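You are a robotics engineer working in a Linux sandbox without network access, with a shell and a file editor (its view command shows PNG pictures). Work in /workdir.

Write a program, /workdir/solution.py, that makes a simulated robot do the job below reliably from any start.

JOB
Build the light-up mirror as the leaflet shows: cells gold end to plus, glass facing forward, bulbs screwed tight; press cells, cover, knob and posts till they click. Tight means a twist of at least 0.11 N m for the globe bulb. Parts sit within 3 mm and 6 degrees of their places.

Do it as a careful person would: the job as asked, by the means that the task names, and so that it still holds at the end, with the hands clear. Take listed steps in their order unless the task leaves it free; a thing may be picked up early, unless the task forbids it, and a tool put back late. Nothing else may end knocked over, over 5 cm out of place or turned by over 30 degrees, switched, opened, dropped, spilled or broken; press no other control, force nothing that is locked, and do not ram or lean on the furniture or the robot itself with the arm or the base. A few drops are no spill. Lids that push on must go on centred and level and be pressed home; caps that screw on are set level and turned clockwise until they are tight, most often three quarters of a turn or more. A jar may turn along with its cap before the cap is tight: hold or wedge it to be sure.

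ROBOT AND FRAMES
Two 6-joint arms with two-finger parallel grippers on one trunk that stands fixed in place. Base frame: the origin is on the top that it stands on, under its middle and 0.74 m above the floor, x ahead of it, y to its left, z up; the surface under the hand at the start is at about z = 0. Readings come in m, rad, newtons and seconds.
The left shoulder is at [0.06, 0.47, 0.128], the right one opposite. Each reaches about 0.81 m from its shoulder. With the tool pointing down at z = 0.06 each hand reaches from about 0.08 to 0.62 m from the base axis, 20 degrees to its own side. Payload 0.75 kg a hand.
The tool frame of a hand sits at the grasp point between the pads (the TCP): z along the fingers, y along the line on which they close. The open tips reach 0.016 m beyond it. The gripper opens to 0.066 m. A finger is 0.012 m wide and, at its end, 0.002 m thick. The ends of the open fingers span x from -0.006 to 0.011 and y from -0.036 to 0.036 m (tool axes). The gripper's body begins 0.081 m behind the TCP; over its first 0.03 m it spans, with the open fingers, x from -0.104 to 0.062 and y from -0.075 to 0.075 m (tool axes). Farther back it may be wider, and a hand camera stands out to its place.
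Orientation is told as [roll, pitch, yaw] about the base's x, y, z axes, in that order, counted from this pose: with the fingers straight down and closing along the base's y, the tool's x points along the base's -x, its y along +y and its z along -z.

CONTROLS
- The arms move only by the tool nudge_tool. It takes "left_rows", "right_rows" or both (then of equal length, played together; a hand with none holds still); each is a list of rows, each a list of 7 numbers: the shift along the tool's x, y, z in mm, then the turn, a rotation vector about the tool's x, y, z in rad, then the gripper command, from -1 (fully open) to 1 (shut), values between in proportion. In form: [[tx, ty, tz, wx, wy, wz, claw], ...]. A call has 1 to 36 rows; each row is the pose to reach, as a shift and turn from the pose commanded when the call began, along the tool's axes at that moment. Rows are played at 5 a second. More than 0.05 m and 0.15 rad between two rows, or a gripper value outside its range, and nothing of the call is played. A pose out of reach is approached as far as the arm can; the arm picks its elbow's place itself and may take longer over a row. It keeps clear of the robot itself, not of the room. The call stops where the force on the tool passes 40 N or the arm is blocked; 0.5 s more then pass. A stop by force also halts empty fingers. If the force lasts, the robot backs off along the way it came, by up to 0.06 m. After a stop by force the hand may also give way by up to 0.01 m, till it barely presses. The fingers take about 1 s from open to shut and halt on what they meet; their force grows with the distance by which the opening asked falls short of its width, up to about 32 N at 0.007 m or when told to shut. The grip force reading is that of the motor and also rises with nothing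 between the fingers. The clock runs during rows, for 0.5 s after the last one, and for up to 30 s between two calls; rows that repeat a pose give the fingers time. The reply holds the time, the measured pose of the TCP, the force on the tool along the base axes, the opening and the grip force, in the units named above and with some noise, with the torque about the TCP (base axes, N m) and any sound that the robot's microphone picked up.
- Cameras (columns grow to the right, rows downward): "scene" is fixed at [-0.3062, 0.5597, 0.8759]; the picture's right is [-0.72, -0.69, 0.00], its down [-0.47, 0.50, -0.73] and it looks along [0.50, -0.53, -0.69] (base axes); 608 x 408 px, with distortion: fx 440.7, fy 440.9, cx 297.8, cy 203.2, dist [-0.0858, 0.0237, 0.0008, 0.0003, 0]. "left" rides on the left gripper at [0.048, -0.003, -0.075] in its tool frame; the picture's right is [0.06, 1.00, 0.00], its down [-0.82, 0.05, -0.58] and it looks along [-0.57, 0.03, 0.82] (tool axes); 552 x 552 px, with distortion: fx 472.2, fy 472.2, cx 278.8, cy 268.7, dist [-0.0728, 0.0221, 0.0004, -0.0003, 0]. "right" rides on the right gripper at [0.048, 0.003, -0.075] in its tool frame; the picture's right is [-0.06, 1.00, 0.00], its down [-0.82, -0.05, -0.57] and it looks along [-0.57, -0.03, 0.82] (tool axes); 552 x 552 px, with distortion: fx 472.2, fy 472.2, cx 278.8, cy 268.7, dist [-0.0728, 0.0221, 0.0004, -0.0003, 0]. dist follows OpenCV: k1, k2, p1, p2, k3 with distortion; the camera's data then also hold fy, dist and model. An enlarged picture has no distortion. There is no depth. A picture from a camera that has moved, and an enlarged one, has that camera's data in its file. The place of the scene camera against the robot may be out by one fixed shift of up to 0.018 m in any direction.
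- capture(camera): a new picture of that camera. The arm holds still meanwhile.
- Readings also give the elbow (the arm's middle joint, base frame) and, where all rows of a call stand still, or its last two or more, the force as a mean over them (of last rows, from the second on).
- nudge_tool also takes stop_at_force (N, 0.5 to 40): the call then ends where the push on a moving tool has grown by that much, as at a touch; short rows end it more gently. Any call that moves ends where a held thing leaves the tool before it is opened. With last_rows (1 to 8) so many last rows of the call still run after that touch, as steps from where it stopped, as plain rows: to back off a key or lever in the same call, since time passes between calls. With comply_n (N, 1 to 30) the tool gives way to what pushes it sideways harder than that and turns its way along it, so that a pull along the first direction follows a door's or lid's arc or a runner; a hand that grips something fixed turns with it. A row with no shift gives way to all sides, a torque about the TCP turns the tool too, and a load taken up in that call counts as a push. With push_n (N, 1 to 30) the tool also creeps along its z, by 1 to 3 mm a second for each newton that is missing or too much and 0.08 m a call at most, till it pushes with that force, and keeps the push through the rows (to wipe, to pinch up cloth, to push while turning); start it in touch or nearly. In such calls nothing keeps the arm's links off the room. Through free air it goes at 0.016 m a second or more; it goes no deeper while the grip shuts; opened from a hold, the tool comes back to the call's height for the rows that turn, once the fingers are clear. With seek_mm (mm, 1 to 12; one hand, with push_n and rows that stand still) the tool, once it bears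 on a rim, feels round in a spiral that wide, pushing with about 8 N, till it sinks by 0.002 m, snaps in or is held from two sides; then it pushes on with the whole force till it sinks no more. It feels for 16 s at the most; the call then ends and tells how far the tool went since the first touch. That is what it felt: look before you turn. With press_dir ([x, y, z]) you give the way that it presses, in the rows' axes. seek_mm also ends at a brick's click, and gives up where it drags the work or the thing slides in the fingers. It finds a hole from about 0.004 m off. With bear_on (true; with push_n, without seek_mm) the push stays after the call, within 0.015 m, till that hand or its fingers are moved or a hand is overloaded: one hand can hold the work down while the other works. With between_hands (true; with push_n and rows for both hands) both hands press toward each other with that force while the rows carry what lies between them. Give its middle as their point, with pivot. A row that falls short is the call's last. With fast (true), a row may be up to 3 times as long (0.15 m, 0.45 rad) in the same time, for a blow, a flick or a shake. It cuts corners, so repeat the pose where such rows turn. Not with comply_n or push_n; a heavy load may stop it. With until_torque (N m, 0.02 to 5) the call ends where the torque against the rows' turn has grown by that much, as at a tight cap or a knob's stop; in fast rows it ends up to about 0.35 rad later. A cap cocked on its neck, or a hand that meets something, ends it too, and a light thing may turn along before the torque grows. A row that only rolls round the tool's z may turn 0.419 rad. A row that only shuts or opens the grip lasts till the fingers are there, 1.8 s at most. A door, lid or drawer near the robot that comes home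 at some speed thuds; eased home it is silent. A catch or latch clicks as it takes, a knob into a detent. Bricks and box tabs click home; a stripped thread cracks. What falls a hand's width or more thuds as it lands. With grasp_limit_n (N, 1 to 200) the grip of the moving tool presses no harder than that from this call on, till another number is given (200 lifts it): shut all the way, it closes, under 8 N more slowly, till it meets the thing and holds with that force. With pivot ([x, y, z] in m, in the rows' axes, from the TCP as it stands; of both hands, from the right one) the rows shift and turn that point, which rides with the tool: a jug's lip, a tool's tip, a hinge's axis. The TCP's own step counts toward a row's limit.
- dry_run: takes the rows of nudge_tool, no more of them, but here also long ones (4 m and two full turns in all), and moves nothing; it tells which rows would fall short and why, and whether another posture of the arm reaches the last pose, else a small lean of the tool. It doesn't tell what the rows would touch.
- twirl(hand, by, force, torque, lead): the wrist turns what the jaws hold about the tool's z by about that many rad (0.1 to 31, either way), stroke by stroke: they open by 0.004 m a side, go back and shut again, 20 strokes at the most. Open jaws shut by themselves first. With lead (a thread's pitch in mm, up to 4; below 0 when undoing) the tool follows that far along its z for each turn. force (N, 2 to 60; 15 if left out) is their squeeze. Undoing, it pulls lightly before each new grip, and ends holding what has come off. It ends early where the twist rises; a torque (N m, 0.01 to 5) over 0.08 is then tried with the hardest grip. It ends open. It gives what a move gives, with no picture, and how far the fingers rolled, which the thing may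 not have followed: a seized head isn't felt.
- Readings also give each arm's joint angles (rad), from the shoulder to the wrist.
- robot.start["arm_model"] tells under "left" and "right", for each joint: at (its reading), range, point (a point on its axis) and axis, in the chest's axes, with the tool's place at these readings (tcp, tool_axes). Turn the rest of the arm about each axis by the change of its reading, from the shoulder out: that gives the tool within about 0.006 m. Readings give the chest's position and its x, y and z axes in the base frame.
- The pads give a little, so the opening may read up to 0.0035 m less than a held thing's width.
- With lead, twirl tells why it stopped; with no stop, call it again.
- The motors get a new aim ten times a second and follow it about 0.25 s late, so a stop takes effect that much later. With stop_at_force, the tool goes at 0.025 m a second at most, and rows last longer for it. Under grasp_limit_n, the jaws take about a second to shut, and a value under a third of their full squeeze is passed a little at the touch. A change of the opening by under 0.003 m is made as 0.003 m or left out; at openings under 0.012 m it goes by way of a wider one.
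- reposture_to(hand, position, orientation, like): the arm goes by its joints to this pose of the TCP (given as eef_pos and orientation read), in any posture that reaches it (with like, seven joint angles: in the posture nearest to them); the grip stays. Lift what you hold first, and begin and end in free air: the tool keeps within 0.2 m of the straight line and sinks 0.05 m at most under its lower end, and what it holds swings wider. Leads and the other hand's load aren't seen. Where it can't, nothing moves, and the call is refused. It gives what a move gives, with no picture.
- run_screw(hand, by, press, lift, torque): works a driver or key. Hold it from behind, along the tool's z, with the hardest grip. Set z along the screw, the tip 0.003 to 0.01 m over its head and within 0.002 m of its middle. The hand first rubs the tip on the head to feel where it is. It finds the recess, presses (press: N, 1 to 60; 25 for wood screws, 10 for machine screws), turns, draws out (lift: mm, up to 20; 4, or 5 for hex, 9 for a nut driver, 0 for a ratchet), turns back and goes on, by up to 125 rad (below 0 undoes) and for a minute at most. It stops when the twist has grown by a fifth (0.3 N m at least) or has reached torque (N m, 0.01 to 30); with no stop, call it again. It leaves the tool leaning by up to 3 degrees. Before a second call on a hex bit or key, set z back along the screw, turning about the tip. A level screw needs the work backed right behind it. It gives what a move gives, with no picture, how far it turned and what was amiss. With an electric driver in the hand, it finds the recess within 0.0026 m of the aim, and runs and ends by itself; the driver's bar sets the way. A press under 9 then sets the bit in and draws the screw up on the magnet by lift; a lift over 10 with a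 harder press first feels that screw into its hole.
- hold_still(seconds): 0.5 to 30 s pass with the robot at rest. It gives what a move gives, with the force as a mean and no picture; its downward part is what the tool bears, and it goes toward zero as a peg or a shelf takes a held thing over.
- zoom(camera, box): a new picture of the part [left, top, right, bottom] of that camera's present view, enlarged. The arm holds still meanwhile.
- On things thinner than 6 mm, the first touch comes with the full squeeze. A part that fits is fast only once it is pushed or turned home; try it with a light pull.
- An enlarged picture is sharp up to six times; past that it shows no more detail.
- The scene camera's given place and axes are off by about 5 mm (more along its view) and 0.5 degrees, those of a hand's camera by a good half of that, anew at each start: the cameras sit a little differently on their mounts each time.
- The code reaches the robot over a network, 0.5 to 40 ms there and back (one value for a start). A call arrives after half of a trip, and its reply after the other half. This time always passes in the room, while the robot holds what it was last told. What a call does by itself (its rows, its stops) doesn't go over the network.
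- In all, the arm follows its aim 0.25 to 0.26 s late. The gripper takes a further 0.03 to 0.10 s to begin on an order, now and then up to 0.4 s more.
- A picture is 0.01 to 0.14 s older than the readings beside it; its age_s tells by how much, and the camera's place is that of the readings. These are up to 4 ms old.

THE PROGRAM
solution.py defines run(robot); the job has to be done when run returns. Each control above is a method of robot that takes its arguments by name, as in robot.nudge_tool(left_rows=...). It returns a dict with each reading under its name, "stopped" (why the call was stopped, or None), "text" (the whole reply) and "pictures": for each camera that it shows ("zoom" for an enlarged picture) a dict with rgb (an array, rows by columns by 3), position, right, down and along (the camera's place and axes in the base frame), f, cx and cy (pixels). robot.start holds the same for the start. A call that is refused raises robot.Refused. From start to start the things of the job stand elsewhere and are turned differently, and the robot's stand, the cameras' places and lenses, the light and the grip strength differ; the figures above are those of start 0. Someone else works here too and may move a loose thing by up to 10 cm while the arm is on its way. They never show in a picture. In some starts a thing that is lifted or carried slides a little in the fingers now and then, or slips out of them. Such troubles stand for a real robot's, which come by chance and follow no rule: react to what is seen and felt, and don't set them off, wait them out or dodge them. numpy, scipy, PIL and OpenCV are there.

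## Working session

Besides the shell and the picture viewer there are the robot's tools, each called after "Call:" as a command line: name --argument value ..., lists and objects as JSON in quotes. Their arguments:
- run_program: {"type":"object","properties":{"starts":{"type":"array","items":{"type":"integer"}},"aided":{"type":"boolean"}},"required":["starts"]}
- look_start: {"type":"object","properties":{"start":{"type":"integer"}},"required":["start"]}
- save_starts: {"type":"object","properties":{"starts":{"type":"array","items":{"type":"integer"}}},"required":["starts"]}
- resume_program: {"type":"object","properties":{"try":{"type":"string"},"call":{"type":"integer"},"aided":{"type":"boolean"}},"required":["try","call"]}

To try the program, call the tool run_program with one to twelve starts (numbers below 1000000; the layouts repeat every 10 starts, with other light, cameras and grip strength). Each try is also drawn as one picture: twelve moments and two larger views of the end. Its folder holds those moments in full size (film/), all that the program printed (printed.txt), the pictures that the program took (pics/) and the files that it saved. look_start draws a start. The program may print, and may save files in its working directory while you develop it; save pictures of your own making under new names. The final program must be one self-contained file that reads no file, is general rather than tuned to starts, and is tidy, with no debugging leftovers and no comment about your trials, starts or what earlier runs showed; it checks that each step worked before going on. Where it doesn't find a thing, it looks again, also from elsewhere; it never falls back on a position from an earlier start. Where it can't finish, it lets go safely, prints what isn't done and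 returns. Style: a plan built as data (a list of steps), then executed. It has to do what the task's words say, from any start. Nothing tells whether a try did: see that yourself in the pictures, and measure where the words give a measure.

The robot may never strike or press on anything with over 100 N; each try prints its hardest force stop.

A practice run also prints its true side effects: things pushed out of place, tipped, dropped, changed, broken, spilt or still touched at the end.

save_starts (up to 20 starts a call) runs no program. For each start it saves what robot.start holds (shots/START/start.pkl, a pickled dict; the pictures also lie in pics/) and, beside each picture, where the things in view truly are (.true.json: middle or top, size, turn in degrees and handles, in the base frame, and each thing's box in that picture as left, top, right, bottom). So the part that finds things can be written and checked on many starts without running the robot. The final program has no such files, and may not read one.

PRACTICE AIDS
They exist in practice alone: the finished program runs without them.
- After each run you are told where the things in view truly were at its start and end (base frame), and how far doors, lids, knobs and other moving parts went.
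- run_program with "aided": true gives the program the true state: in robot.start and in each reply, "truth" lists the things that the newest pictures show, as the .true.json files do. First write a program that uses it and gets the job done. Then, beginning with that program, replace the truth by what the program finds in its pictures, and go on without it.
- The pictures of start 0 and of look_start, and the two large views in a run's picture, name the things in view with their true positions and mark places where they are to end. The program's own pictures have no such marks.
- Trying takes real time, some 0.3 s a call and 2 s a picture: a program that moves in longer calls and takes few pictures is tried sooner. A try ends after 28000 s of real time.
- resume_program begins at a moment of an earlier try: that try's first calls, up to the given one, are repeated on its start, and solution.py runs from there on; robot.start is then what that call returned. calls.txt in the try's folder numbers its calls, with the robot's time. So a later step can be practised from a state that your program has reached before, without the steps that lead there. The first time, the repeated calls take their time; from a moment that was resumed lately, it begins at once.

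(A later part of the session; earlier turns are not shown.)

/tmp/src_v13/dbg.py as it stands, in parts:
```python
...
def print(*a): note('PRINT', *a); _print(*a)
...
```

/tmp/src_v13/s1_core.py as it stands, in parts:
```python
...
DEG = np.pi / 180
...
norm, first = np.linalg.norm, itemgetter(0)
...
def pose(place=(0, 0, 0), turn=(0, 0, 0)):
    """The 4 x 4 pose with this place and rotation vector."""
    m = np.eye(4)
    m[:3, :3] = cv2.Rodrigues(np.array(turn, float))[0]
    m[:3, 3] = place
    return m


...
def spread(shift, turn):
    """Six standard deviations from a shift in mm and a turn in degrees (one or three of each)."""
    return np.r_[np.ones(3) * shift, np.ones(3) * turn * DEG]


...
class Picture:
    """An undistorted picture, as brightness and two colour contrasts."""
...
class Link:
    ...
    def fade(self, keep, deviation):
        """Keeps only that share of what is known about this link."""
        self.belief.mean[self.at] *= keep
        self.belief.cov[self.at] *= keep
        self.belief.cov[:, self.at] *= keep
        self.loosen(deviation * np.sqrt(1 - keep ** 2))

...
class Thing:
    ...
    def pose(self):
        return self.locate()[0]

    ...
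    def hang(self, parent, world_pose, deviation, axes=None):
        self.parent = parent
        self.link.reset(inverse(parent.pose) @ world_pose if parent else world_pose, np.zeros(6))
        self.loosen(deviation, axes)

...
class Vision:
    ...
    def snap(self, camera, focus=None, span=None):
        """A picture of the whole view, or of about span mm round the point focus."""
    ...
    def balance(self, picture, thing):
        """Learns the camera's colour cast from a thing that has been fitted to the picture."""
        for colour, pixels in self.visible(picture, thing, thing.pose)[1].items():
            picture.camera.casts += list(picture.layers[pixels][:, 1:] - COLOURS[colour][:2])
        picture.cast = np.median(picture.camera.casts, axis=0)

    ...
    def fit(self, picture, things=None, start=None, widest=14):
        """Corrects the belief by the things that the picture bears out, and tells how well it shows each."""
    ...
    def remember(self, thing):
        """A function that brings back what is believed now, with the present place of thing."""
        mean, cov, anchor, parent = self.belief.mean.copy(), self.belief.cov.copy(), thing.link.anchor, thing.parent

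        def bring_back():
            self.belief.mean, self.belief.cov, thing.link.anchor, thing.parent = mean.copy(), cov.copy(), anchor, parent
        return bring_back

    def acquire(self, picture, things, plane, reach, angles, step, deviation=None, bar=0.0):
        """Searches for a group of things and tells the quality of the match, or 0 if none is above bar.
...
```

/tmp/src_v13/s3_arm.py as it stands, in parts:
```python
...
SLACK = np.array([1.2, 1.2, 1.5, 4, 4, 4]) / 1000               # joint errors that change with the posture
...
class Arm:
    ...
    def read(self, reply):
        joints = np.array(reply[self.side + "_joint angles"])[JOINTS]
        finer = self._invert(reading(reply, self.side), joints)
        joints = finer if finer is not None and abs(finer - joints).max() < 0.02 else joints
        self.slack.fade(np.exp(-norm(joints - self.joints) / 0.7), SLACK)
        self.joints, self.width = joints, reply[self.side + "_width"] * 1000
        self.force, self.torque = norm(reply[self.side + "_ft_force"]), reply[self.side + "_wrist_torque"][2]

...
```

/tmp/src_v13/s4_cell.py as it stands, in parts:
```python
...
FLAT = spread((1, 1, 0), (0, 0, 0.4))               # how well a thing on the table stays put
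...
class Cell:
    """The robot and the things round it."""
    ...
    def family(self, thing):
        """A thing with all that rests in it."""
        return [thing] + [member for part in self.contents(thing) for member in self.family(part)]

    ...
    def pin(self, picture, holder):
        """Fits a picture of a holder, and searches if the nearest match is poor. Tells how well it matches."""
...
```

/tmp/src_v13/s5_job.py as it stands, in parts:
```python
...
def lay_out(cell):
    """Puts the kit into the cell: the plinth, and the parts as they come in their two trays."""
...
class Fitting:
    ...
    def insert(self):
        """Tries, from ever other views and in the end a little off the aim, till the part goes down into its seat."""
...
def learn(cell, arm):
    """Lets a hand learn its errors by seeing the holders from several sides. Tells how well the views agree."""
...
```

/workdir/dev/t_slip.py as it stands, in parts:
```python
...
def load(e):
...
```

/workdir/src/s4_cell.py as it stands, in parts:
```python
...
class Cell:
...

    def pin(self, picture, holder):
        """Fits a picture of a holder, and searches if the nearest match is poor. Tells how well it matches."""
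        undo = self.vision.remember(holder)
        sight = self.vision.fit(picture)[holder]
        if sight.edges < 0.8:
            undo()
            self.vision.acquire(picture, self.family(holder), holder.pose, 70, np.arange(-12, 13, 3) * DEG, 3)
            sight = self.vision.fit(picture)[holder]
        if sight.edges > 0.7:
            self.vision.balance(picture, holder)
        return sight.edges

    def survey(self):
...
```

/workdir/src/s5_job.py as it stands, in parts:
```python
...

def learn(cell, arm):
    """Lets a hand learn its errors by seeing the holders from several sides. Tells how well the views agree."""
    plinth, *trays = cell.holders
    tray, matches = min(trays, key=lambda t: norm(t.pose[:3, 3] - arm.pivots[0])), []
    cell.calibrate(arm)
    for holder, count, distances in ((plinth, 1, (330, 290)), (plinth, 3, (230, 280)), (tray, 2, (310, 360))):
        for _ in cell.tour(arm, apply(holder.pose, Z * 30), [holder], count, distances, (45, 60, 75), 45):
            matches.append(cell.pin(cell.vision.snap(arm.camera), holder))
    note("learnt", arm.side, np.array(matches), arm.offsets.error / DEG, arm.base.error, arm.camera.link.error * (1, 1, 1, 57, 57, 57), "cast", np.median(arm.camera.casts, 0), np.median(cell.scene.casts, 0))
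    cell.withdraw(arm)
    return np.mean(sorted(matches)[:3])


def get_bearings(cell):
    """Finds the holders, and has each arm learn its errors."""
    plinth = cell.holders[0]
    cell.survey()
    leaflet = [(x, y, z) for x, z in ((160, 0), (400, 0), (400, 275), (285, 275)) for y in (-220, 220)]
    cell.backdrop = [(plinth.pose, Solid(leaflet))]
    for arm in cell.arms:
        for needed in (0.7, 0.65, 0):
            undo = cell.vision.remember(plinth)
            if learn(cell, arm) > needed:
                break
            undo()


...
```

View /workdir/m1.png

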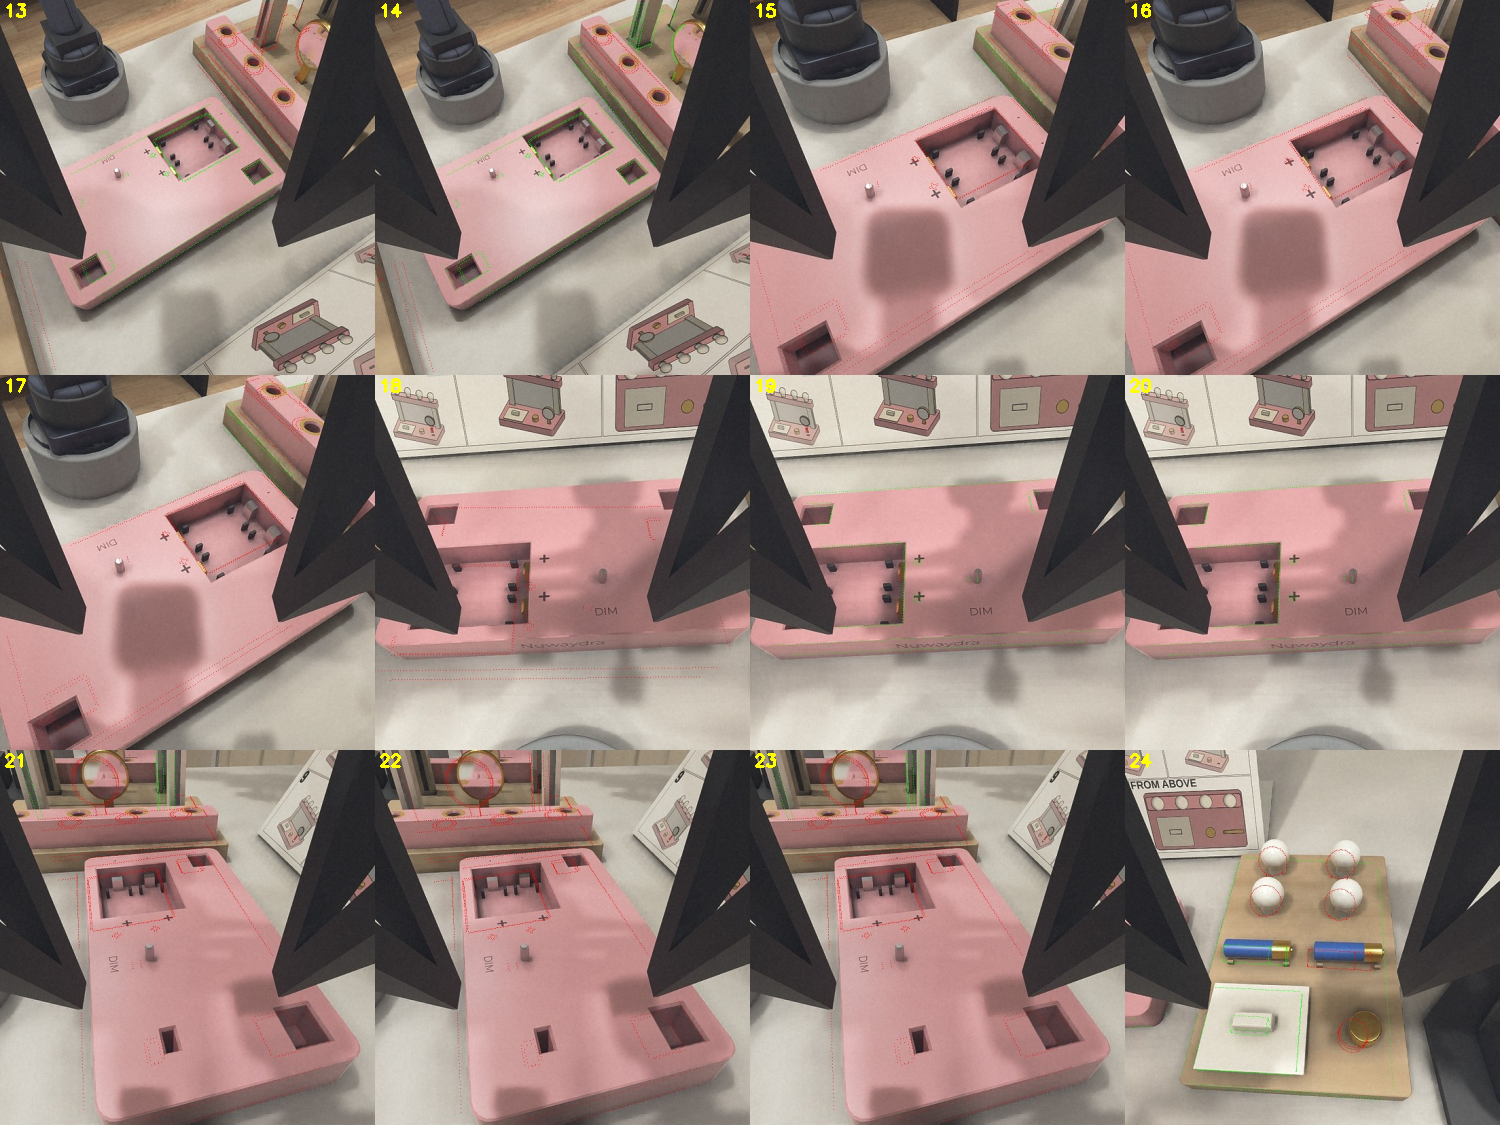

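```bash
cd /workdir; ls dev; cat dev/t_fake.py | head -60; grep -h "^calibration\|^learnt" runs/0[23]*/dbg.txt runs/04*/dbg.txt | awk '/^calibration/{gsub(/[\[\]]/," "); print $5}' | sort -n | awk '{a[NR]=$1} END{print NR, a[1],a[2],a[3],a[int(NR*0.1)],a[int(NR/2)],a[int(NR*.9)],a[NR-1],a[NR]}'; sed -n 150,412p src/s1_core.py
```

```text
M004.pkl
M004b.pkl
S004.pkl
bsee.py
bundle.py
bundle2.py
casts.py
drops.py
fing.py
fr1.py
fr2.py
fr3.py
geo_fing.py
geo_plinth.py
geo_plinth2.py
hunts.py
kin.py
kin1.pkl
kin1.py
kin2.py
kin3.py
kin4.py
lagplot.py
lib0.py
lib1.py
log009.pkl
meas.py
mont.py
moves.py
r003
r004
r005_0
r005_1
r005_2
reach.py
resume.py
see.py
slides.py
stat.py
stitch.py
sub.py
t_back.py
t_body.py
t_body2.py
t_case.py
t_conf.py
t_conf2.py
t_fake.py
t_fing.py
t_gap.py
t_hunt.py
t_nest.py
t_plan.py
t_rand.py
t_sag.py
t_scene.py
t_slip.py
t_slip2.py
t_swing.py
tr.py
txt.sh
vis.py
# kinematic dry run without pictures: checks reach, routes and grasps
exec(open('dev/t_scene.py').read().split("if __name__")[0])
import json
class Ideal(Fake):
    def __init__(s,n): super().__init__(n);s.state={k:v for k,v in s.start.items()};s.state.update(stopped=None,text='',left_wrist_torque=[0,0,.4],right_wrist_torque=[0,0,.4]);s.cmd={};s.rows=0
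    def _set(s,side,m):
        a=[a for a in s.cell.arms if a.side==side][0];q=a._invert(m,a.joints if a.command is None else a.aim);assert q is not None
        s.cmd[side]=m;q=q-a.lag;m=a._chain(q)[0];r=(m@FINGERS_DOWN)[:3,:3]
        s.state[side+'_eef_pos']=m[:3,3]/1000;s.state[side+'_orientation']=[np.arctan2(r[2,1],r[2,2]),-np.arcsin(r[2,0]),np.arctan2(r[1,0],r[0,0])];s.state[side+'_joint angles']=np.insert(q,2,0)
    def reposture_to(s,hand,position,orientation,like): s._set(hand,reading({hand+'_eef_pos':position,hand+'_orientation':orientation},hand));return dict(s.state)
    Refused=ValueError
    def hold_still(s,**k): return dict(s.state)
    def twirl(s,**k): return dict(s.state,stopped='tight')
    def nudge_tool(s,**k):
        for side in('left','right'):
            if side+'_rows' in k:
                r=k[side+'_rows'][-1];s.rows+=len(k[side+'_rows'])+2.5;s.state['clock']=s.rows/5
                if side in s.cmd: s._set(side,s.cmd[side]@pose(r[:3],r[3:6]))
                s.state[side+'_width']=max((1-r[6])*.033,s.hold if r[6]==1 else 0)
        return dict(s.state,stopped='torque' if 'until_torque' in k else None)
def only(robot): return range(17)
Cell.calibrate=lambda s,a:None
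Vision.snap=lambda s,*a,**k:None
Vision.balance=lambda *a:None
Vision.fit=lambda s,*a,**k:defaultdict(lambda:Sight(100,1,1))
def acq(s,p,things,*a,**k):
    if not things[0].known:
        t=json.load(open(f'shots/{N}/pics/000_scene.true.json'));t=t if isinstance(t,list) else t['things'];nm={'bulb tray':'bulb holder','frame tray':'frame holder'}.get(things[0].name)
        x=[x for x in t if x['name']==nm]
        things[0].hang(None,pose((x[0]['centre'][0]*1000,x[0]['centre'][1]*1000,0),Z*(x[0]['yaw']+90)*DEG) if x else pose((176,0,0)),FLAT)
    for t in things: t.known=True
    return True
Vision.acquire=acq
Arm.bear_down=lambda s,*a:s.cell.heard.append("snap") if s.opening<1 and not s.cell.contents(s) or np.random.rand()<.5 else None
Vision.follow=Vision.follow_held=lambda s,*a,**k:defaultdict(lambda:Sight(100,1,1))
_ci=Cell.__init__
def ci(s,robot):
    _ci(s,robot);robot.robot.cell=s
    for a in s.arms: s.belief.mean[a.offsets.at]=np.random.default_rng(N+len(a.side)).normal(0,1,6)*np.array([1,1,1,3,3,3])*DEG*ERR
Cell.__init__=ci
_fi=Fitting.attempt
def fi(s): s.cell.robot.robot.hold=s.kind.width/1000;_fi(s)
Fitting.attempt=fi
DBG['dir']='/tmp';ERR=float(sys.argv[1])
for N in map(int,sys.argv[2:]):
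    TXT.clear();r=Ideal(N);r.hold=0;run(r);_print(N,r.state['clock'],[' '.join(l.split()[1:3]) for l in TXT if l.startswith(('grasp','narrow'))])
250 -12.3 -12.3 -9.4 -5.9 -1.7 3.4 5.9 5.9

def corners(low, high):
    return [(x, y, z) for x in (low[0], high[0]) for y in (low[1], high[1]) for z in (low[2], high[2])]


def circle(centre, radius, axis, count):
    """Points on a circle, and its direction at each."""
    u = unit(np.cross(axis, X if abs(axis[0]) < 0.7 else Y))
    v = np.cross(axis, u)
    a = np.linspace(0, 2 * np.pi, count, endpoint=False)[:, None]
    return centre + radius * (np.cos(a) * u + np.sin(a) * v), np.cos(a) * v - np.sin(a) * u


class Shape:
    """What a thing shows to a camera: edges, round outlines, coloured spots and solids."""

    def __init__(self, step=1.5, rests=((0, 0, 0),), axis=None):
        self.step = step        # the distance between the points of its outline
        self.rests = rests      # the ways in which it may lie, as turns in degrees
        self.axis = axis        # the axis about which it is round, if any
        self.edges, self.rods, self.balls, self.solids, self.spots = [], [], [], [], {}

    def _along(self, a, b):
        count = max(2, int(norm(b - a) / self.step + 0.37))
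        return a + (np.arange(count)[:, None] + 0.5) / count * (b - a)

    def line(self, a, b):
        a, b = np.array(a, float), np.array(b, float)
        points = self._along(a, b)
        self.edges.append((points, np.tile(unit(b - a), (len(points), 1))))

    def rectangle(self, centre, half_x, half_y, trim=1.0):
        x, y, z = centre
        for k in (1, -1):
            self.line((x + k * half_x, y - half_y + trim, z), (x + k * half_x, y + half_y - trim, z))
            self.line((x - half_x + trim, y + k * half_y, z), (x + half_x - trim, y + k * half_y, z))

    def ring(self, centre, radius, axis=Z):
        self.edges.append(circle(centre, radius, axis, max(16, int(6 * radius / self.step))))

    def rod(self, a, b, radius):
        """The outline of a cylinder, or of a rounded edge."""
        a, b = np.array(a, float), np.array(b, float)
        self.rods.append((self._along(a, b), unit(b - a), radius))

    def ball(self, centre, radius):
        self.balls.append((np.array(centre, float), radius))
        bands = [circle(centre + Z * radius * np.sin(a), radius * np.cos(a), Z, 12)[0]
                 for a in np.linspace(-1.3, 1.3, 7)]
        self.solids.append(Solid(np.vstack(bands)))

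    def cylinder(self, a, b, radius):
        """The outline and the solid of a cylinder, without its rims."""
        axis = unit(np.subtract(b, a))
        self.rod(a, b, radius)
        self.solids.append(Solid(np.vstack([circle(end, radius, axis, 24)[0] for end in (a, b)])))

    def block(self, low, high, trim=1.0):
        """The twelve edges and the solid of a box."""
        low, high = np.array(low, float), np.array(high, float)
        self.solids.append(Solid(corners(low, high)))
        for start in np.array(corners(low, high)):
            for k, axis in enumerate((X, Y, Z)):
                if start[k] == low[k] and high[k] - low[k] > 2 * trim + 1:
                    self.line(start + axis * trim, start + axis * (high[k] - low[k] - trim))

    def paint(self, colour, xs, ys, zs):
        points = np.stack(np.meshgrid(xs, ys, zs), -1).reshape(-1, 3)
        self.spots[colour] = np.vstack([self.spots.get(colour, np.zeros((0, 3))), points])

    def outline(self, eye):
        """Points on all edges and on the outlines as seen from eye, with their directions."""
        parts = list(self.edges)
        for points, axis, radius in self.rods:
            to_eye = eye - points[0] - axis * ((eye - points[0]) @ axis)
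            sine = min(1.0, radius / norm(to_eye))
            across = np.cross(axis, unit(to_eye)) * np.sqrt(1 - sine ** 2)
            for k in (1, -1):
                parts.append((points + radius * (sine * unit(to_eye) + k * across), np.tile(axis, (len(points), 1))))
        for centre, radius in self.balls:
            to_eye, sine = unit(eye - centre), radius / norm(eye - centre)
            parts.append(circle(centre + to_eye * radius * sine, radius * np.sqrt(1 - sine ** 2), to_eye, 72))
        return np.vstack([p for p, _ in parts]), np.vstack([d for _, d in parts])

    def corners(self):
        return np.vstack([solid.corners for solid in self.solids])

    def middle(self):
        return (self.corners().min(0) + self.corners().max(0)) / 2

    def resting(self, rest, angle, spot):
        """The pose in which the shape stands on spot in that way, turned by angle."""
        place = turned(Z, angle) @ pose(turn=np.array(rest) * DEG)
        return pose(spot - np.r_[apply(place, self.middle())[:2], apply(place, self.corners())[:, 2].min()]) @ place

    def levelled(self, place):
        """The pose that looks like place and, if the shape is round, has its next axis as high as can be."""
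        if self.axis is None:
            return place
        side = np.roll(self.axis, 1)
        return place @ turned(self.axis, np.arctan2(place[2, :3] @ np.cross(self.axis, side), place[2, :3] @ side))


# ---------------------------------------------------------------- pictures

# Each colour as (red against green, yellow against blue), in logarithms, how far these may stray, and its brightest.
COLOURS = {"pink": (0.27, 0.14, 0.08, 0.11, 255), "wood": (0.14, 0.24, 0.06, 0.10, 255),
           "gold": (0.19, 0.50, 0.11, 0.24, 255), "blue": (-0.20, -0.40, 0.24, 0.30, 255),
           "white": (0.04, 0.09, 0.06, 0.10, 255), "slate": (0.04, 0.02, 0.06, 0.09, 105)}
CHANCE = 0.3        # how well a place in a picture matches by chance


class Picture:
    """An undistorted picture, as brightness and two colour contrasts."""

    def __init__(self, camera, shot):
        self.camera, self.rgb, self.cast = camera, shot["rgb"], np.median(camera.casts, axis=0)
        self.focal, self.centre = shot["f"], np.array([shot["cx"], shot["cy"]])
        self.size = np.array(self.rgb.shape[1::-1])
        red, green, blue = cv2.split(np.log(cv2.GaussianBlur(self.rgb.astype(np.float32), (0, 0), 0.7) + 25))
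        self.layers = np.dstack([(red + green + blue) / 3, red - green, (red + green) / 2 - blue])
        grain = np.median(norm(self.layers[:, 2:] - self.layers[:, :-2], axis=2)) / 2
        self.faint = max(0.008, 2.2 * float(grain))

    def project(self, points):
        return points[..., :2] / points[..., 2:].clip(1) * self.focal + self.centre

    def shows(self, pixels):
        return ((pixels > 4) & (pixels < self.size - 5)).all(-1)

    def sample(self, pixels):
        pixels = pixels.astype(np.float32)
        return cv2.remap(self.layers, pixels[..., 0], pixels[..., 1], cv2.INTER_LINEAR, None, cv2.BORDER_REPLICATE)

    def edges(self, pixels, normals, reach):
        """The offsets and strengths of the four strongest edges along each normal."""
        steps = np.arange(-reach - 2, reach + 3, dtype=float)
        lines = pixels[:, None] + steps[:, None] * normals[:, None]
        along = normals[:, None, ::-1] * (-1, 1)
        profile = sum(self.sample(lines + k * along) for k in (-1.5, 0, 1.5)) / 3
        slope = norm(profile[:, 2:] - profile[:, :-2], axis=2) / 2
        a, b, c = slope[:, :-2], slope[:, 1:-1], slope[:, 2:]
        peaks = np.where((b > a) & (b >= c) & (b > self.faint), b, 0)
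        best = np.arange(len(pixels))[:, None], np.argsort(-peaks, 1)[:, :4]
        between = (a - c)[best] / np.minimum(2 * (a - 2 * b + c)[best], -1e-9) * (peaks[best] > 0)
        return steps[2:-2][best[1]] + between, peaks[best].clip(0, 0.07)

    def maps(self, slack, colours, blots=()):
        """For eight directions: how well an edge across it lies within slack pixels, leaving out those at the blots.
        Then the maps of the colours. All have a border that says nothing."""
        kept = np.ones(self.rgb.shape[:2], np.float32)
        for pixel in blots:
            cv2.circle(kept, (int(pixel[0]), int(pixel[1])), 3, 0, -1)
        smooth = cv2.GaussianBlur(self.layers, (0, 0), 0.8)
        right, down = cv2.Sobel(smooth, -1, 1, 0) / 8, cv2.Sobel(smooth, -1, 0, 1) / 8
        disc = cv2.getStructuringElement(cv2.MORPH_ELLIPSE, (2 * int(slack / 2 + 0.5) + 1,) * 2)
        maps = []
        for angle in np.arange(8) * np.pi / 8:
            c, s = np.float32([np.cos(angle), np.sin(angle)])
            across = norm(right * c + down * s, axis=2) - norm(down * c - right * s, axis=2)
            maps.append(cv2.GaussianBlur(cv2.dilate((across / 0.025).clip(0, 1) * kept, disc), (0, 0), 0.5 + slack / 3))
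        maps += [self.colour_map(colour) for colour in colours]
        return np.pad(np.float32(maps), ((0, 0), (1, 1), (1, 1)), constant_values=CHANCE)

    def scores(self, maps, probes, shifts):
        """For each shift of the probes (world point, map, weight): their weighted sum in the maps."""
        to_camera = inverse(self.camera.pose)
        points = np.float32(apply(to_camera, probes[:, :3])) + np.float32(shifts @ to_camera[:3, :3].T)[:, None]
        pixels = np.clip(self.project(points) + 1.5, 0, self.size + 1).astype(int)
        return maps[probes[:, 3].astype(int), pixels[..., 1], pixels[..., 0]] @ probes[:, 4]

    def colour_map(self, colour):
        *middle, stray_red, stray_yellow, brightest = COLOURS[colour]
        contrast = cv2.GaussianBlur(self.layers, (0, 0), 1.5)
        miss = norm((contrast[..., 1:] - self.cast - middle) / (stray_red, stray_yellow), axis=2)
        brightness = np.exp(contrast[..., 0]) - 25
        return (1.8 - miss).clip(0, 1) * (brightness > 30) * (brightness < brightest + 1)


# ---------------------------------------------------------------- what is believed about the world

SLIDE = spread((1, 1, 0.15), (0.15, 0.15, 1))      # a small slide along the x-y plane


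class Belief:
    """Mean and covariance of the errors of all links, six numbers for each."""

    def __init__(self):
        self.mean, self.cov = np.zeros(0), np.zeros((0, 0))


class Link:
    """An uncertain pose in a chain of frames."""

    def __init__(self, belief, anchor, deviation):
        self.belief, self.at = belief, slice(len(belief.mean), len(belief.mean) + 6)
        belief.mean, belief.cov = np.pad(belief.mean, (0, 6)), np.pad(belief.cov, (0, 6))
        self.reset(anchor, deviation)

    @property
    def error(self):
        return self.belief.mean[self.at]

    def reset(self, anchor, deviation):
        self.anchor = anchor
        self.fade(0, deviation)

    def fade(self, keep, deviation):
        """Keeps only that share of what is known about this link."""
        self.belief.mean[self.at] *= keep
        self.belief.cov[self.at] *= keep
        self.belief.cov[:, self.at] *= keep
        self.loosen(deviation * np.sqrt(1 - keep ** 2))

    def loosen(self, deviation, axes=np.eye(4)):
        self.belief.cov[self.at, self.at] += adjoint(axes) * deviation ** 2 @ adjoint(axes).T

    def after(self, parent):
        """Pose and Jacobian (world motion per error) of the frame that this link hangs on parent."""
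        start, jacobian = parent.locate() if parent else (np.eye(4), np.zeros((6, len(self.belief.mean))))
        end = start @ self.anchor @ pose(self.error[:3], self.error[3:])
        jacobian[:, self.at] = adjoint(end)
        return end, jacobian


class Thing:
    """Something that stands on the table (parent None), in another thing or in a hand."""

    def __init__(self, belief, name, shape, parent=None, place=np.eye(4), deviation=spread(0, 0)):
        self.name, self.shape, self.parent = name, shape, parent
        self.link = Link(belief, place, deviation)
        self.known = False

    def locate(self):
        return self.link.after(self.parent)

    @property
    def pose(self):
        return self.locate()[0]

    @property
    def middle(self):
        return apply(self.pose, self.shape.middle())

    def hang(self, parent, world_pose, deviation, axes=None):
        self.parent = parent
        self.link.reset(inverse(parent.pose) @ world_pose if parent else world_pose, np.zeros(6))
        self.loosen(deviation, axes)

    def loosen(self, deviation, axes=None):
        """Allows for a motion along and about these axes of the world, or else along and about its own."""
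        self.link.loosen(deviation, np.eye(4) if axes is None else inverse(self.pose) @ axes)


class Camera(Thing):
    def __init__(self, belief, name, shot, parent, parent_pose, deviation):
        place = frame(shot["right"], shot["down"], shot["along"], np.array(shot["position"]) * 1000)
        super().__init__(belief, name, None, parent, inverse(parent_pose) @ place, deviation)
        self.focal, self.centre = shot["f"], np.array([shot["cx"], shot["cy"]])
        self.size = np.array(shot["rgb"].shape[1::-1])
        self.casts = [np.zeros(2)]      # by how much the contrasts of known colours were off in its pictures
```

```bash
cd /workdir; cat > /tmp/ls.py <<'E'
import glob,re,numpy as np
rows=[]
for f in sorted(glob.glob('runs/*/dbg.txt')):
    t=open(f).read().replace('\n ',' ')
    cal=re.findall(r'calibration (\S+) \[([^\]]*)\]',t)
    for k,m in enumerate(re.finditer(r'learnt (\w+) \[([^\]]*)\] \[([^\]]*)\] \[([^\]]*)\] \[([^\]]*)\]',t)):
        a=[np.array(x.split(),float) for x in m.groups()[1:]]
        if len(a[0])==6: rows.append((np.sort(a[0])[:3].mean(),f.split('/')[1],m[1],*a))
print(len(rows))
np.set_printoptions(precision=2,suppress=True,linewidth=200)
for r in sorted(rows,key=lambda r:r[0])[:14]: print(round(r[0],2),*r[1:5],r[5][:3],r[6][:3])
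print()
for r in rows:
    if r[1].endswith('4') and r[2]=='right': print(round(r[0],2),*r[1:5],r[5][:3],r[6][:3])
good=[r for r in rows if r[0]>0.7]
print('offsets sd',np.sqrt((np.array([r[4] for r in good])**2).mean(0)),'max',abs(np.array([r[4] for r in good])).max(0))
print('base sd',np.sqrt((np.array([r[5] for r in good])**2).mean(0)),abs(np.array([r[5] for r in good])).max(0))
print('cam',np.array([r[6] for r in good]).mean(0),np.array([r[6] for r in good]).std(0))
E
python /tmp/ls.py
```

```text
250
0.36 044_start124 right [0.59 0.24 0.75 0.24 0.91 0.97] [ 0.38 -1.41  2.04 -5.06 -1.16  0.1 ] [-1.32  9.29  4.35] [-3.19  1.24 -8.31]
0.36 044_start124 right [0.61 0.25 0.73 0.23 0.81 0.97] [ 0.4  -1.74  2.26 -5.02 -1.41  0.26] [-0.89  9.56  4.16] [-3.18  1.3  -8.3 ]
0.41 044_start124 right [0.61 0.25 0.74 0.43 0.55 0.95] [ 0.46 -2.36  3.96 -5.18 -2.85 -0.02] [-0.86  7.09 12.07] [-2.91  1.92 -8.54]
0.43 026_start44 right [0.58 0.21 0.79 0.49 0.84 0.98] [ 0.26 -1.58  0.68 -5.    0.11 -0.  ] [-1.56  8.87 -0.6 ] [ 0.09  2.96 -8.25]
0.46 030_start44 right [0.61 0.29 0.54 0.55 0.83 0.99] [ 0.15 -1.38  1.39 -4.96  0.   -0.09] [-1.54 10.78  3.29] [-0.05  3.57 -8.46]
0.47 030_start44 right [0.59 0.25 0.68 0.56 0.82 0.98] [ 0.39 -1.41  1.32 -5.05  0.    0.11] [-1.76 10.48  3.37] [ 0.05  3.41 -8.4 ]
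0.47 026_start44 right [0.61 0.25 0.71 0.55 0.83 0.99] [ 0.39 -1.42  1.36 -5.02 -0.01  0.29] [-1.65 10.56  3.27] [-0.06  3.49 -8.42]
0.76 028_start54 right [0.7  0.73 0.86 0.87 1.   0.93] [ 1.62  0.09  1.12 -5.43 -2.19  1.62] [-2.34  4.71  0.06] [-3.02  3.04 -2.37]
0.77 032_start70 left [0.8  0.8  0.85 0.72 0.97 0.81] [-0.27 -0.71  1.46  1.77 -2.25 -2.27] [-0.35 -1.08  4.39] [0.05 2.4  3.7 ]
0.78 033_start70 left [0.8  0.81 0.84 0.73 0.98 0.95] [-0.18  0.33 -0.1   1.84 -1.1  -2.21] [0.   0.11 2.87] [0.28 2.5  3.68]
0.79 023_start22 left [0.89 0.8  0.85 0.73 0.95 0.98] [-0.26 -0.14  0.5   0.    1.31  1.42] [ 0.55 -0.11  0.71] [ 2.31  1.68 -0.52]
0.8 027_start55 left [0.81 0.81 0.86 0.77 1.   1.  ] [-0.04  0.13  0.72 -0.93  1.94 -1.2 ] [0.23 0.87 0.75] [2.21 1.04 3.28]
0.8 031_start68 left [0.68 0.85 0.89 0.86 0.99 0.89] [-3.2  -0.51  0.08 -1.94  0.97 -0.23] [ 4.58 -2.08  0.41] [ 3.68  1.58 -3.38]
0.8 028_start55 left [0.82 0.82 0.85 0.77 1.   1.  ] [-0.1   0.13  0.55 -0.96  2.1  -1.32] [ 0.12  1.13 -0.22] [2.28 1.03 3.29]

0.86 023_start14 right [0.89 0.87 0.83 0.9  1.   0.93] [ 1.66  0.63 -0.15 -5.71 -1.61  1.87] [-1.25  2.07 -3.04] [ 4.3   5.31 -1.71]
0.87 024_start34 right [0.9  0.87 0.85 0.89 1.   0.97] [ 1.83  0.56  0.03 -5.73 -1.72  1.81] [-1.51  3.25 -2.58] [ 0.84  1.26 -0.9 ]
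0.43 026_start44 right [0.58 0.21 0.79 0.49 0.84 0.98] [ 0.26 -1.58  0.68 -5.    0.11 -0.  ] [-1.56  8.87 -0.6 ] [ 0.09  2.96 -8.25]
0.47 026_start44 right [0.61 0.25 0.71 0.55 0.83 0.99] [ 0.39 -1.42  1.36 -5.02 -0.01  0.29] [-1.65 10.56  3.27] [-0.06  3.49 -8.42]
0.88 026_start44 right [0.9  0.87 0.87 0.89 0.99 1.  ] [ 1.48  0.66  0.09 -5.73 -1.82  1.61] [-2.32  4.15 -1.43] [ 0.61  2.85 -8.08]
0.81 027_start54 right [0.72 0.87 0.85 0.88 1.   0.98] [ 1.81 -0.02  1.08 -5.51 -2.27  1.71] [-2.37  4.45 -0.97] [-2.85  3.09 -2.37]
0.76 028_start54 right [0.7  0.73 0.86 0.87 1.   0.93] [ 1.62  0.09  1.12 -5.43 -2.19  1.62] [-2.34  4.71  0.06] [-3.02  3.04 -2.37]
0.87 029_start34 right [0.91 0.87 0.85 0.89 1.   0.95] [ 1.78  0.56  0.06 -5.66 -1.73  1.79] [-1.42  3.27 -2.53] [ 0.82  1.26 -0.91]
0.47 030_start44 right [0.59 0.25 0.68 0.56 0.82 0.98] [ 0.39 -1.41  1.32 -5.05  0.    0.11] [-1.76 10.48  3.37] [ 0.05  3.41 -8.4 ]
0.46 030_start44 right [0.61 0.29 0.54 0.55 0.83 0.99] [ 0.15 -1.38  1.39 -4.96  0.   -0.09] [-1.54 10.78  3.29] [-0.05  3.57 -8.46]
0.87 030_start44 right [0.9  0.88 0.86 0.88 0.99 0.97] [ 1.48  0.56  0.12 -5.75 -1.86  1.54] [-2.31  4.03 -1.88] [ 0.65  2.81 -8.06]
0.86 031_start64 right [0.87 0.84 0.86 0.89 1.   0.99] [ 1.64  0.51 -0.1  -5.68 -1.66  1.75] [-1.53  2.67 -3.3 ] [-0.66 -1.6  -8.21]
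0.89 032_start74 right [0.92 0.87 0.89 0.9  1.   1.  ] [ 1.79  0.43 -0.07 -5.79 -1.69  1.76] [-1.3   3.75 -3.78] [  0.15   1.52 -12.3 ]
0.87 033_start74 right [0.92 0.86 0.85 0.91 1.   0.99] [ 1.8   0.42  0.08 -5.77 -1.78  1.83] [-1.09  3.52 -3.3 ] [  0.12   1.44 -12.3 ]
0.87 037_start54 right [0.89 0.87 0.86 0.89 0.99 0.93] [ 1.77  0.56  0.04 -5.7  -1.82  1.69] [-2.39  3.38 -2.29] [-2.73  3.29 -2.38]
0.87 042_start54 right [0.88 0.87 0.86 0.89 0.99 0.94] [ 1.82  0.56  0.06 -5.71 -1.83  1.72] [-2.43  3.28 -2.25] [-2.73  3.27 -2.38]
0.36 044_start124 right [0.59 0.24 0.75 0.24 0.91 0.97] [ 0.38 -1.41  2.04 -5.06 -1.16  0.1 ] [-1.32  9.29  4.35] [-3.19  1.24 -8.31]
0.36 044_start124 right [0.61 0.25 0.73 0.23 0.81 0.97] [ 0.4  -1.74  2.26 -5.02 -1.41  0.26] [-0.89  9.56  4.16] [-3.18  1.3  -8.3 ]
0.41 044_start124 right [0.61 0.25 0.74 0.43 0.55 0.95] [ 0.46 -2.36  3.96 -5.18 -2.85 -0.02] [-0.86  7.09 12.07] [-2.91  1.92 -8.54]
offsets sd [0.81 0.35 0.42 2.6  1.64 2.21] max [3.2  0.99 1.46 6.25 3.73 5.42]
base sd [1.19 1.32 1.13 0.   0.01 0.01] [6.88 4.71 4.39 0.01 0.01 0.05]
cam [ 0.18  0.78 -1.31 -0.15  0.02  0.02] [1.75 1.72 3.4  0.19 0.17 0.17]
```

```bash
cd /workdir; cat > dev/t_learn.py <<'E'
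# offline replay of the learning pictures; argv: inflate trials runs...
import sys,glob,pickle,re,time,os
src=''.join(open(f).read() for f in sorted(glob.glob(os.environ.get('SRC','src')+'/s[0-9]_*.py')))
exec(src); note=lambda *a:None
np.set_printoptions(precision=2,suppress=True,linewidth=200)
def pic(cell,cam,e):
    for a,(m,w,q) in zip(cell.arms,e['arms']):
        a.slack.fade(np.exp(-norm(q-a.joints)/0.7),SLACK); a.joints,a.width=q,w
    return Picture(cam,dict(rgb=cv2.imdecode(e['raw'],1),f=e['f'],cx=e['c'][0],cy=e['c'][1]))
def trial(d,log,st,inflate,seed):
    cell=Cell(SimpleNamespace(start=st)); lay_out(cell); g=np.random.default_rng(seed)
    scene=[e for e in log if e['cam']=='scene'][-1]
    for h in cell.holders:
        h.hang(None,[p for n,p,_,_ in scene['things'] if n==h.name][0],FLAT*30)
        for t in cell.family(h): t.known=True
    p=pic(cell,cell.scene,scene); cell.vision.fit(p)
    cal=re.findall(r'calibration \S+ \[([^\]]*)\].*?learnt (\w+)',open(d+'/dbg.txt').read(),re.S); out=[]
    for arm in cell.arms:
        c=np.array([x for x,s in cal if s==arm.side][0].split(),float)
        arm.camera.link.fade(0,spread(0.5,0.3)); cell.belief.mean[arm.camera.link.at][:3]=c
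        arm.home=arm.home; shift=inflate*g.normal(0,1,6)*np.array([1,.6,.6,3,3,3])*DEG
        cell.belief.mean[arm.offsets.at]=shift
        es=list({e['call']:e for e in log if e['cam']==arm.side}.values())[:6]
        tray=min(cell.holders[1:],key=lambda t:norm(t.pose[:3,3]-arm.pivots[0])); t=time.process_time()
        m=[cell.pin(pic(cell,arm.camera,e),h) for e,h in zip(es,[cell.holders[0]]*4+[tray]*2)]
        out.append((np.sort(m)[:3].mean(),np.array(m),time.process_time()-t))
    return out
inflate,trials=float(sys.argv[1]),int(sys.argv[2]); bad=n=0; T=0
for r in sys.argv[3:]:
    d='runs/'+r; log=[e for e in pickle.load(open(d+'/log.pkl','rb')) if e['tag']=='']
    st=list(pickle.load(open(d+'/states.pkl','rb')).values())[0]['start']
    st={**st,'pictures':{a:{**p,'rgb':np.zeros(p['rgb'],np.uint8)} for a,p in st['pictures'].items()}}
    for k in range(trials):
        for side,(s,m,t) in zip('lr',trial(d,log,st,inflate,[k,int(r.split('start')[1])])):
            n+=1; bad+=s<0.7; T+=t
            if s<0.75 or os.environ.get('V'): print(r,k,side,round(s,2),m,round(t),flush=True)
print('bad',bad,'of',n,'time',round(T/n,1))
E
export OMP_NUM_THREADS=1 OPENBLAS_NUM_THREADS=1; time V=1 python dev/t_learn.py 0 1 044_start124 030_start44 032_start74 031_start68; ls -d runs/03[0-3]* runs/027* | wc -l; ls runs/031_start60
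```

```text
044_start124 0 l 0.85 [0.88 0.84 0.88 0.85 0.92 1.  ] 4
044_start124 0 r 0.45 [0.6  0.22 0.76 0.53 0.83 0.99] 16
030_start44 0 l 0.86 [0.88 0.86 0.89 0.88 0.85 1.  ] 6
030_start44 0 r 0.45 [0.59 0.23 0.72 0.53 0.84 0.96] 15
032_start74 0 l 0.83 [0.85 0.8  0.86 0.83 0.86 0.97] 5
032_start74 0 r 0.87 [0.9  0.86 0.86 0.87 1.   0.98] 5
031_start68 0 l 0.87 [0.86 0.86 0.91 0.88 1.   0.89] 5
031_start68 0 r 0.88 [0.93 0.9  0.87 0.86 1.   0.99] 9
bad 2 of 8 time 8.2
50
calls.pkl
calls.txt
dbg.txt
film
film.png
hunts.pkl
log.pkl
pics
printed.txt
solution.py
states.pkl
real	1m15.220s
user	1m14.709s
sys	0m0.360s
```

```bash
cd /workdir; python - <<'E'
import sys; sys.path.insert(0,'dev'); from sub import *
sub(c,'''    def pin(self, picture, holder):
        """Fits a picture of a holder, and searches if the nearest match is poor. Tells how well it matches."""
        undo = self.vision.remember(holder)
        sight = self.vision.fit(picture)[holder]
        if sight.edges < 0.8:
            undo()
            self.vision.acquire(picture, self.family(holder), holder.pose, 70, np.arange(-12, 13, 3) * DEG, 3)
            sight = self.vision.fit(picture)[holder]
        if sight.edges > 0.7:
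            self.vision.balance(picture, holder)
        return sight.edges
''','''    def pin(self, picture, holder, needed):
        """Fits a picture of a holder; while the match is poor, searches for it from ever other guesses at the errors.
        Tells the best match, which is believed only if it is as good as needed."""
        vision, belief, undo = self.vision, self.belief, self.vision.remember(holder)
        results = [(vision.fit(picture)[holder].edges, vision.remember(holder))]
        while results[-1][0] < 0.8 - 0.005 * len(results) and len(results) < 16:
            undo()
            if len(results) > 1:
                belief.mean = self.chance.multivariate_normal(belief.mean, belief.cov, check_valid="ignore")
            vision.acquire(picture, self.family(holder), holder.pose, 80, np.arange(-12, 13, 3) * DEG, 3)
            guess = belief.mean
            undo()
            results.append((vision.fit(picture, start=guess, widest=4)[holder].edges, vision.remember(holder)))
        match, adopt = max(results, key=first)
        (adopt if match > needed else undo)()
        if match > 0.7:
            vision.balance(picture, holder)
        return match
''')
sub(j,'def learn(cell, arm):','def learn(cell, arm, needed):')
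sub(j,'cell.pin(cell.vision.snap(arm.camera), holder))','cell.pin(cell.vision.snap(arm.camera), holder, needed))')
sub(j,'if learn(cell, arm) > needed:','if learn(cell, arm, needed) > needed:')
E
sed -i 's/m=\[cell.pin(pic(cell,arm.camera,e),h) for/m=[cell.pin(pic(cell,arm.camera,e),h,*([] if "SRC" in os.environ else [0.7])) for/' dev/t_learn.py
export OMP_NUM_THREADS=1 OPENBLAS_NUM_THREADS=1
R="044_start124 030_start44 032_start74 031_start68 032_start70 028_start54 031_start62 032_start79"
(SRC=/tmp/src_v13 timeout 560 python dev/t_learn.py 0.8 2 $R > /tmp/old.txt 2>&1 &) ; V=1 timeout 120 python dev/t_learn.py 0 1 044_start124 030_start44; timeout 440 python dev/t_learn.py 0.8 2 $R; echo OLD; cat /tmp/old.txt
```

```text
044_start124 0 l 0.85 [0.88 0.84 0.88 0.84 0.92 1.  ] 6
044_start124 0 r 0.9 [0.88 0.91 0.91 0.91 1.   0.96] 9
030_start44 0 l 0.86 [0.89 0.86 0.89 0.88 0.85 1.  ] 5
030_start44 0 r 0.89 [0.89 0.9  0.89 0.9  1.   0.99] 6
bad 0 of 4 time 6.7
bad 0 of 32 time 10.4
OLD
044_start124 0 r 0.24 [0.12 0.49 0.42 0.18 0.56 0.72] 21
044_start124 1 r 0.4 [0.52 0.46 0.7  0.23 0.97 0.74] 22
030_start44 1 r 0.45 [0.59 0.23 0.71 0.53 0.84 0.96] 16
031_start68 1 r 0.48 [0.65 0.29 0.64 0.52 0.79 0.76] 25
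028_start54 1 r 0.44 [0.56 0.31 0.68 0.46 0.8  0.74] 23
bad 5 of 32 time 8.3
```

```bash
cd /workdir; export OMP_NUM_THREADS=1 OPENBLAS_NUM_THREADS=1
(timeout 570 python dev/t_learn.py 1.4 1 031_start6{0,1,2,3,4,5,6,7,8,9} 027_start5{0,1,2,3,4} > /tmp/a.txt 2>&1 &) ; timeout 560 python dev/t_learn.py 1.4 1 032_start{70,71,72,73,74,75,76,77,78,79,80,81} 044_start124 030_start44; sleep 5; cat /tmp/a.txt; cat src/drop2.py src/drop.py; sed -n 728,815p src/s1_core.py
```

```text
044_start124 0 r 0.31 [0.54 0.64 0.75 0.23 0.16 0.67] 228
bad 1 of 28 time 16.5
bad 0 of 30 time 6.6


# practice only: lets parts fall just after they are lifted, to try the recovery
TRIES = 6
DROPS = {}
SALT, STEPS = 11, (1, 3, 5, 6, 7, 8, 12, 16)
_lift = Fitting.lift
def lift_(self):
    k = DBG['fittings'].index(self) if self in DBG['fittings'] else -1
    if k not in DROPS: return _lift(self)
    height, arm, robot = DROPS.pop(k), self.arm, self.cell.robot
    real = robot.nudge_tool
    def fake(**kw):
        rows = kw[arm.side + '_rows']
        rows = [r[:6] + [1 - min(66, arm.width + 8) / 33 if i >= len(rows) - 2 else r[6]] for i, r in enumerate(rows)]
        real(**{arm.side + '_rows': rows + rows[-1:]})
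        return dict(real(**{arm.side + '_rows': [[0] * 6 + [1]] * 5}), stopped='let fall')
    path = arm.straight(raised(arm.pose_at(arm.aim), height))
    robot.__dict__['nudge_tool'] = fake
    try: arm.play(path + path[-1:])
    finally:
        del robot.__dict__['nudge_tool']
        note('DROP', k, self.part.name, height); _print('DROP', k, self.part.name, int(height))
Fitting.lift = lift_
def work_through(fittings):
    robot, lost = fittings[0].cell.robot, []
    g = np.random.default_rng(int(abs(robot.start['left_eef_pos'][0] * 1e4 + robot.start['pictures']['scene']['position'][0] * 1e6)) + SALT)
    DROPS.update({k: g.uniform(20, 62) for k in STEPS})
    for k, f in enumerate(fittings):
        if 'post' in lost and f.part.name in ('mirror', 'rail', 'bulb') or 'rail' in lost and f.part.name == 'bulb': continue
        if f.action == 'screw' or k in (10, 14): continue
        try:
            while not f.done: f.attempt()
        except Trouble as t:
            print('LOST', t); lost.append(f.part.name)
            with suppress(Trouble): f.abandon()


# practice only: lets parts fall on the way, to try the recovery
TRIES = 7
DROPS = {}
def plan_drops(robot):
    seed = int(abs(robot.start['left_eef_pos'][0] * 1e4 + robot.start['pictures']['scene']['position'][0] * 1e6)) + SALT
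    g = DBG['rng'] = np.random.default_rng(seed)
    for group in GROUPS: DROPS[int(g.choice(group))] = g.uniform(0.1, 0.95)
SALT, GROUPS = 2, [(0,), (1,), (2,), (3,)]
_play = Arm.play
def play_(self, path, leads=None, **options):
    k = int(''.join(c for c in DBG['tag'] if c.isdigit()) or -1)
    if k in DROPS and self.cell.contents(self) and traceback.extract_stack()[-2].name == 'travel':
        n = max(1, int(len(path) * DROPS.pop(k))); robot = self.cell.robot; part = self.cell.contents(self)[0]
        real = robot.nudge_tool
        def fake(**kw):
            rows = kw[self.side + '_rows']; m = min(n, len(rows))
            rows = [r[:6] + [1 - min(66, self.width + 12) / 33 if i >= m - 1 else r[6]] for i, r in enumerate(rows[:m + 2])]
            real(**{self.side + '_rows': rows})
            r = real(**{self.side + '_rows': [[0] * 6 + [1]] * 5})
            return dict(r, stopped='let fall')
        robot.__dict__['nudge_tool'] = fake
        try: _play(self, path)
        finally:
            del robot.__dict__['nudge_tool']
            note('DROP', k, part.name, show(part.pose)); _print('DROP', k, part.name, part.middle.round())
    return _play(self, path, leads, **options)
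Arm.play = play_
def work_through(fittings):
    plan_drops(fittings[0].cell.robot); lost = []
    g = DBG['rng']; shifts = {int(g.integers(1, 4)): 1, int(g.integers(0, 5)): 0, 4: 2}; _print('shifts', shifts)
    for k, f in enumerate(fittings[:5]):
        if k in shifts:
            h = f.cell.holders[shifts[k]]; a = g.uniform(0, 7); d = g.uniform(20, 100) * np.array([np.cos(a), np.sin(a) * 0.5, 0])
            h.link.anchor = h.link.anchor @ pose(d, Z * g.uniform(-15, 15) * DEG); note('SHIFT', h.name, d); _print('SHIFT', k, h.name, d.round())
        if 'post' in lost and f.part.name in ('mirror', 'rail', 'bulb') or 'rail' in lost and f.part.name == 'bulb': continue
        if f.action == 'screw' and f is not fittings[9]: continue
        try:
            while not f.done: f.attempt()
        except Trouble as t:
            print('LOST', t); lost.append(f.part.name)
            with suppress(Trouble): f.abandon()
        """The places made for the part, but for those in which another of its kind sits."""
        others = [t.pose for t in self.cell.things if t.name == self.part.name and t is not self.part]
        nests = [host.pose @ place for host, place in self.cell.nests[self.part.name]]
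        return [nest for nest in nests if all(norm((nest - other)[:3, 3]) > 12 for other in others)]

    def add(self, picture):
        """Keeps a picture, with its camera's pose, the bodies in it and the edges that other things explain."""
        things = [t for t in self.cell.things if t.known and t is not self.part]
        bodies = [(t.pose, t.shape.solids) for t in things]
        bodies += [body for arm in self.cell.arms for body in arm.bodies(picture.camera)]
        blots = [self.vision.trace(picture, t, t.pose, self.vision.visible(picture, t, t.pose)[0])[1] for t in things]
        picture.camera = SimpleNamespace(pose=picture.camera.pose)
        self.views = self.views[-3:] + [(picture, bodies, np.vstack(blots))]

    def _prepare(self, spot, slack):
        """Makes the maps that allow for a miss of slack mm at spot."""
        self.maps = [picture.maps(slack * picture.focal / norm(spot - picture.camera.pose[:3, 3]), self.colours, blots)
                     for picture, _, blots in self.views]

    def _scores(self, place, shifts, behind=True):
        """For each shift of the part from place: how many mm of its outline the pictures bear out beyond chance."""
        total = 0
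        for (picture, bodies, _), maps in zip(self.views, self.maps):
            probes = self.vision.probes(picture, [(self.part, place)], self.colours, bodies if behind else ())
            scale = norm(place[:3, 3] - picture.camera.pose[:3, 3]) / picture.focal
            total += (picture.scores(maps, probes, shifts) - 1.3 * CHANCE * probes[:, 4].sum()) * scale
        return total

    def match(self, place):
        """The share of the part that the pictures bear out at that pose."""
        borne, whole = 0, 100
        for (picture, bodies, _), maps in zip(self.views, self.maps):
            probes = self.vision.probes(picture, [(self.part, place)], self.colours, bodies)
            borne += picture.scores(maps, probes, np.zeros((1, 3)))[0]
            whole += probes[:, 4].sum()
        return borne / whole

    def scan(self, spot, reach, step):
        """The likeliest poses in which the part rests on the table or on a holder, within reach of spot."""
        shape, shifts, found = self.part.shape, grid(reach, step), []
        shifts[:, 2] = self.cell.heights(spot + shifts)
        radius = norm(shape.corners() - shape.middle(), axis=1).max()
        self._prepare(spot * (1, 1, 0), step)
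        for rest, angle in product(shape.rests, np.linspace(0, 2 * np.pi, max(16, int(radius * 0.9)), endpoint=False)):
            place = shape.resting(rest, angle, spot * (1, 1, 0))
            scores = self._scores(place, shifts, False)
            for _ in range(3):
                best = scores.argmax()
                found.append((scores[best], pose(shifts[best]) @ place))
                scores[norm(shifts - shifts[best], axis=1) < 4 * step] = -np.inf
        return self._best(found, 24, 12)

    def _best(self, found, count, apart):
        """The best of some scored poses that differ from each other by more than apart.
        Those that lie as deep inside something, other than in a place made for the part, are left out."""
        shape, kept = self.part.shape, []
        distances, to_nests = self.cell.clearance([self.part]), [inverse(nest) for nest in self.nests]
        for _, place in sorted(found, key=first, reverse=True):
            place = shape.levelled(place)
            points = apply(place, self.points)
            sunk = points[np.minimum(distances(points), points[:, 2]) < -2 - 1.5 * apart]
            fits = (np.min([solid.gap(apply(m, sunk)) for m in to_nests for solid in shape.solids], 0) < 12).all()
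            if fits and all(abs(apply(place - other, shape.middle() + AROUND)).max() > apart for other in kept):
                kept.append(place)
            if len(kept) == count:
                break
        return kept

    def refine(self, places):
        """Improves poses by ever smaller changes, picked by chance, and gives the best few."""
        middle = pose(self.part.shape.middle())
        for shift, turn, count in ((7, 20, 12), (4, 12, 8), (2.5, 7, 6), (1.5, 4, 4), (0.8, 2, 3)):
            self._prepare((places[0] @ middle)[:3, 3], 0.4 + shift / 2)
            found = []
            for place in places:
                trials = []
                for size in (0, *[turn * DEG] * (160 // len(places))):
                    trial = place @ middle @ pose(turn=self.chance.normal(0, size, 3) / 1.5) @ inverse(middle)
                    shifts = self.chance.normal(0, shift, (250, 3)) * np.linspace(0, 1.3, 250)[:, None]
                    scores = self._scores(trial, shifts)
                    trials.append((scores.max(), pose(shifts[scores.argmax()]) @ trial))
                found += sorted(trials, key=first, reverse=True)[:2]
            places = self._best(found, count, 1.5 * shift) or places
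        return places
```

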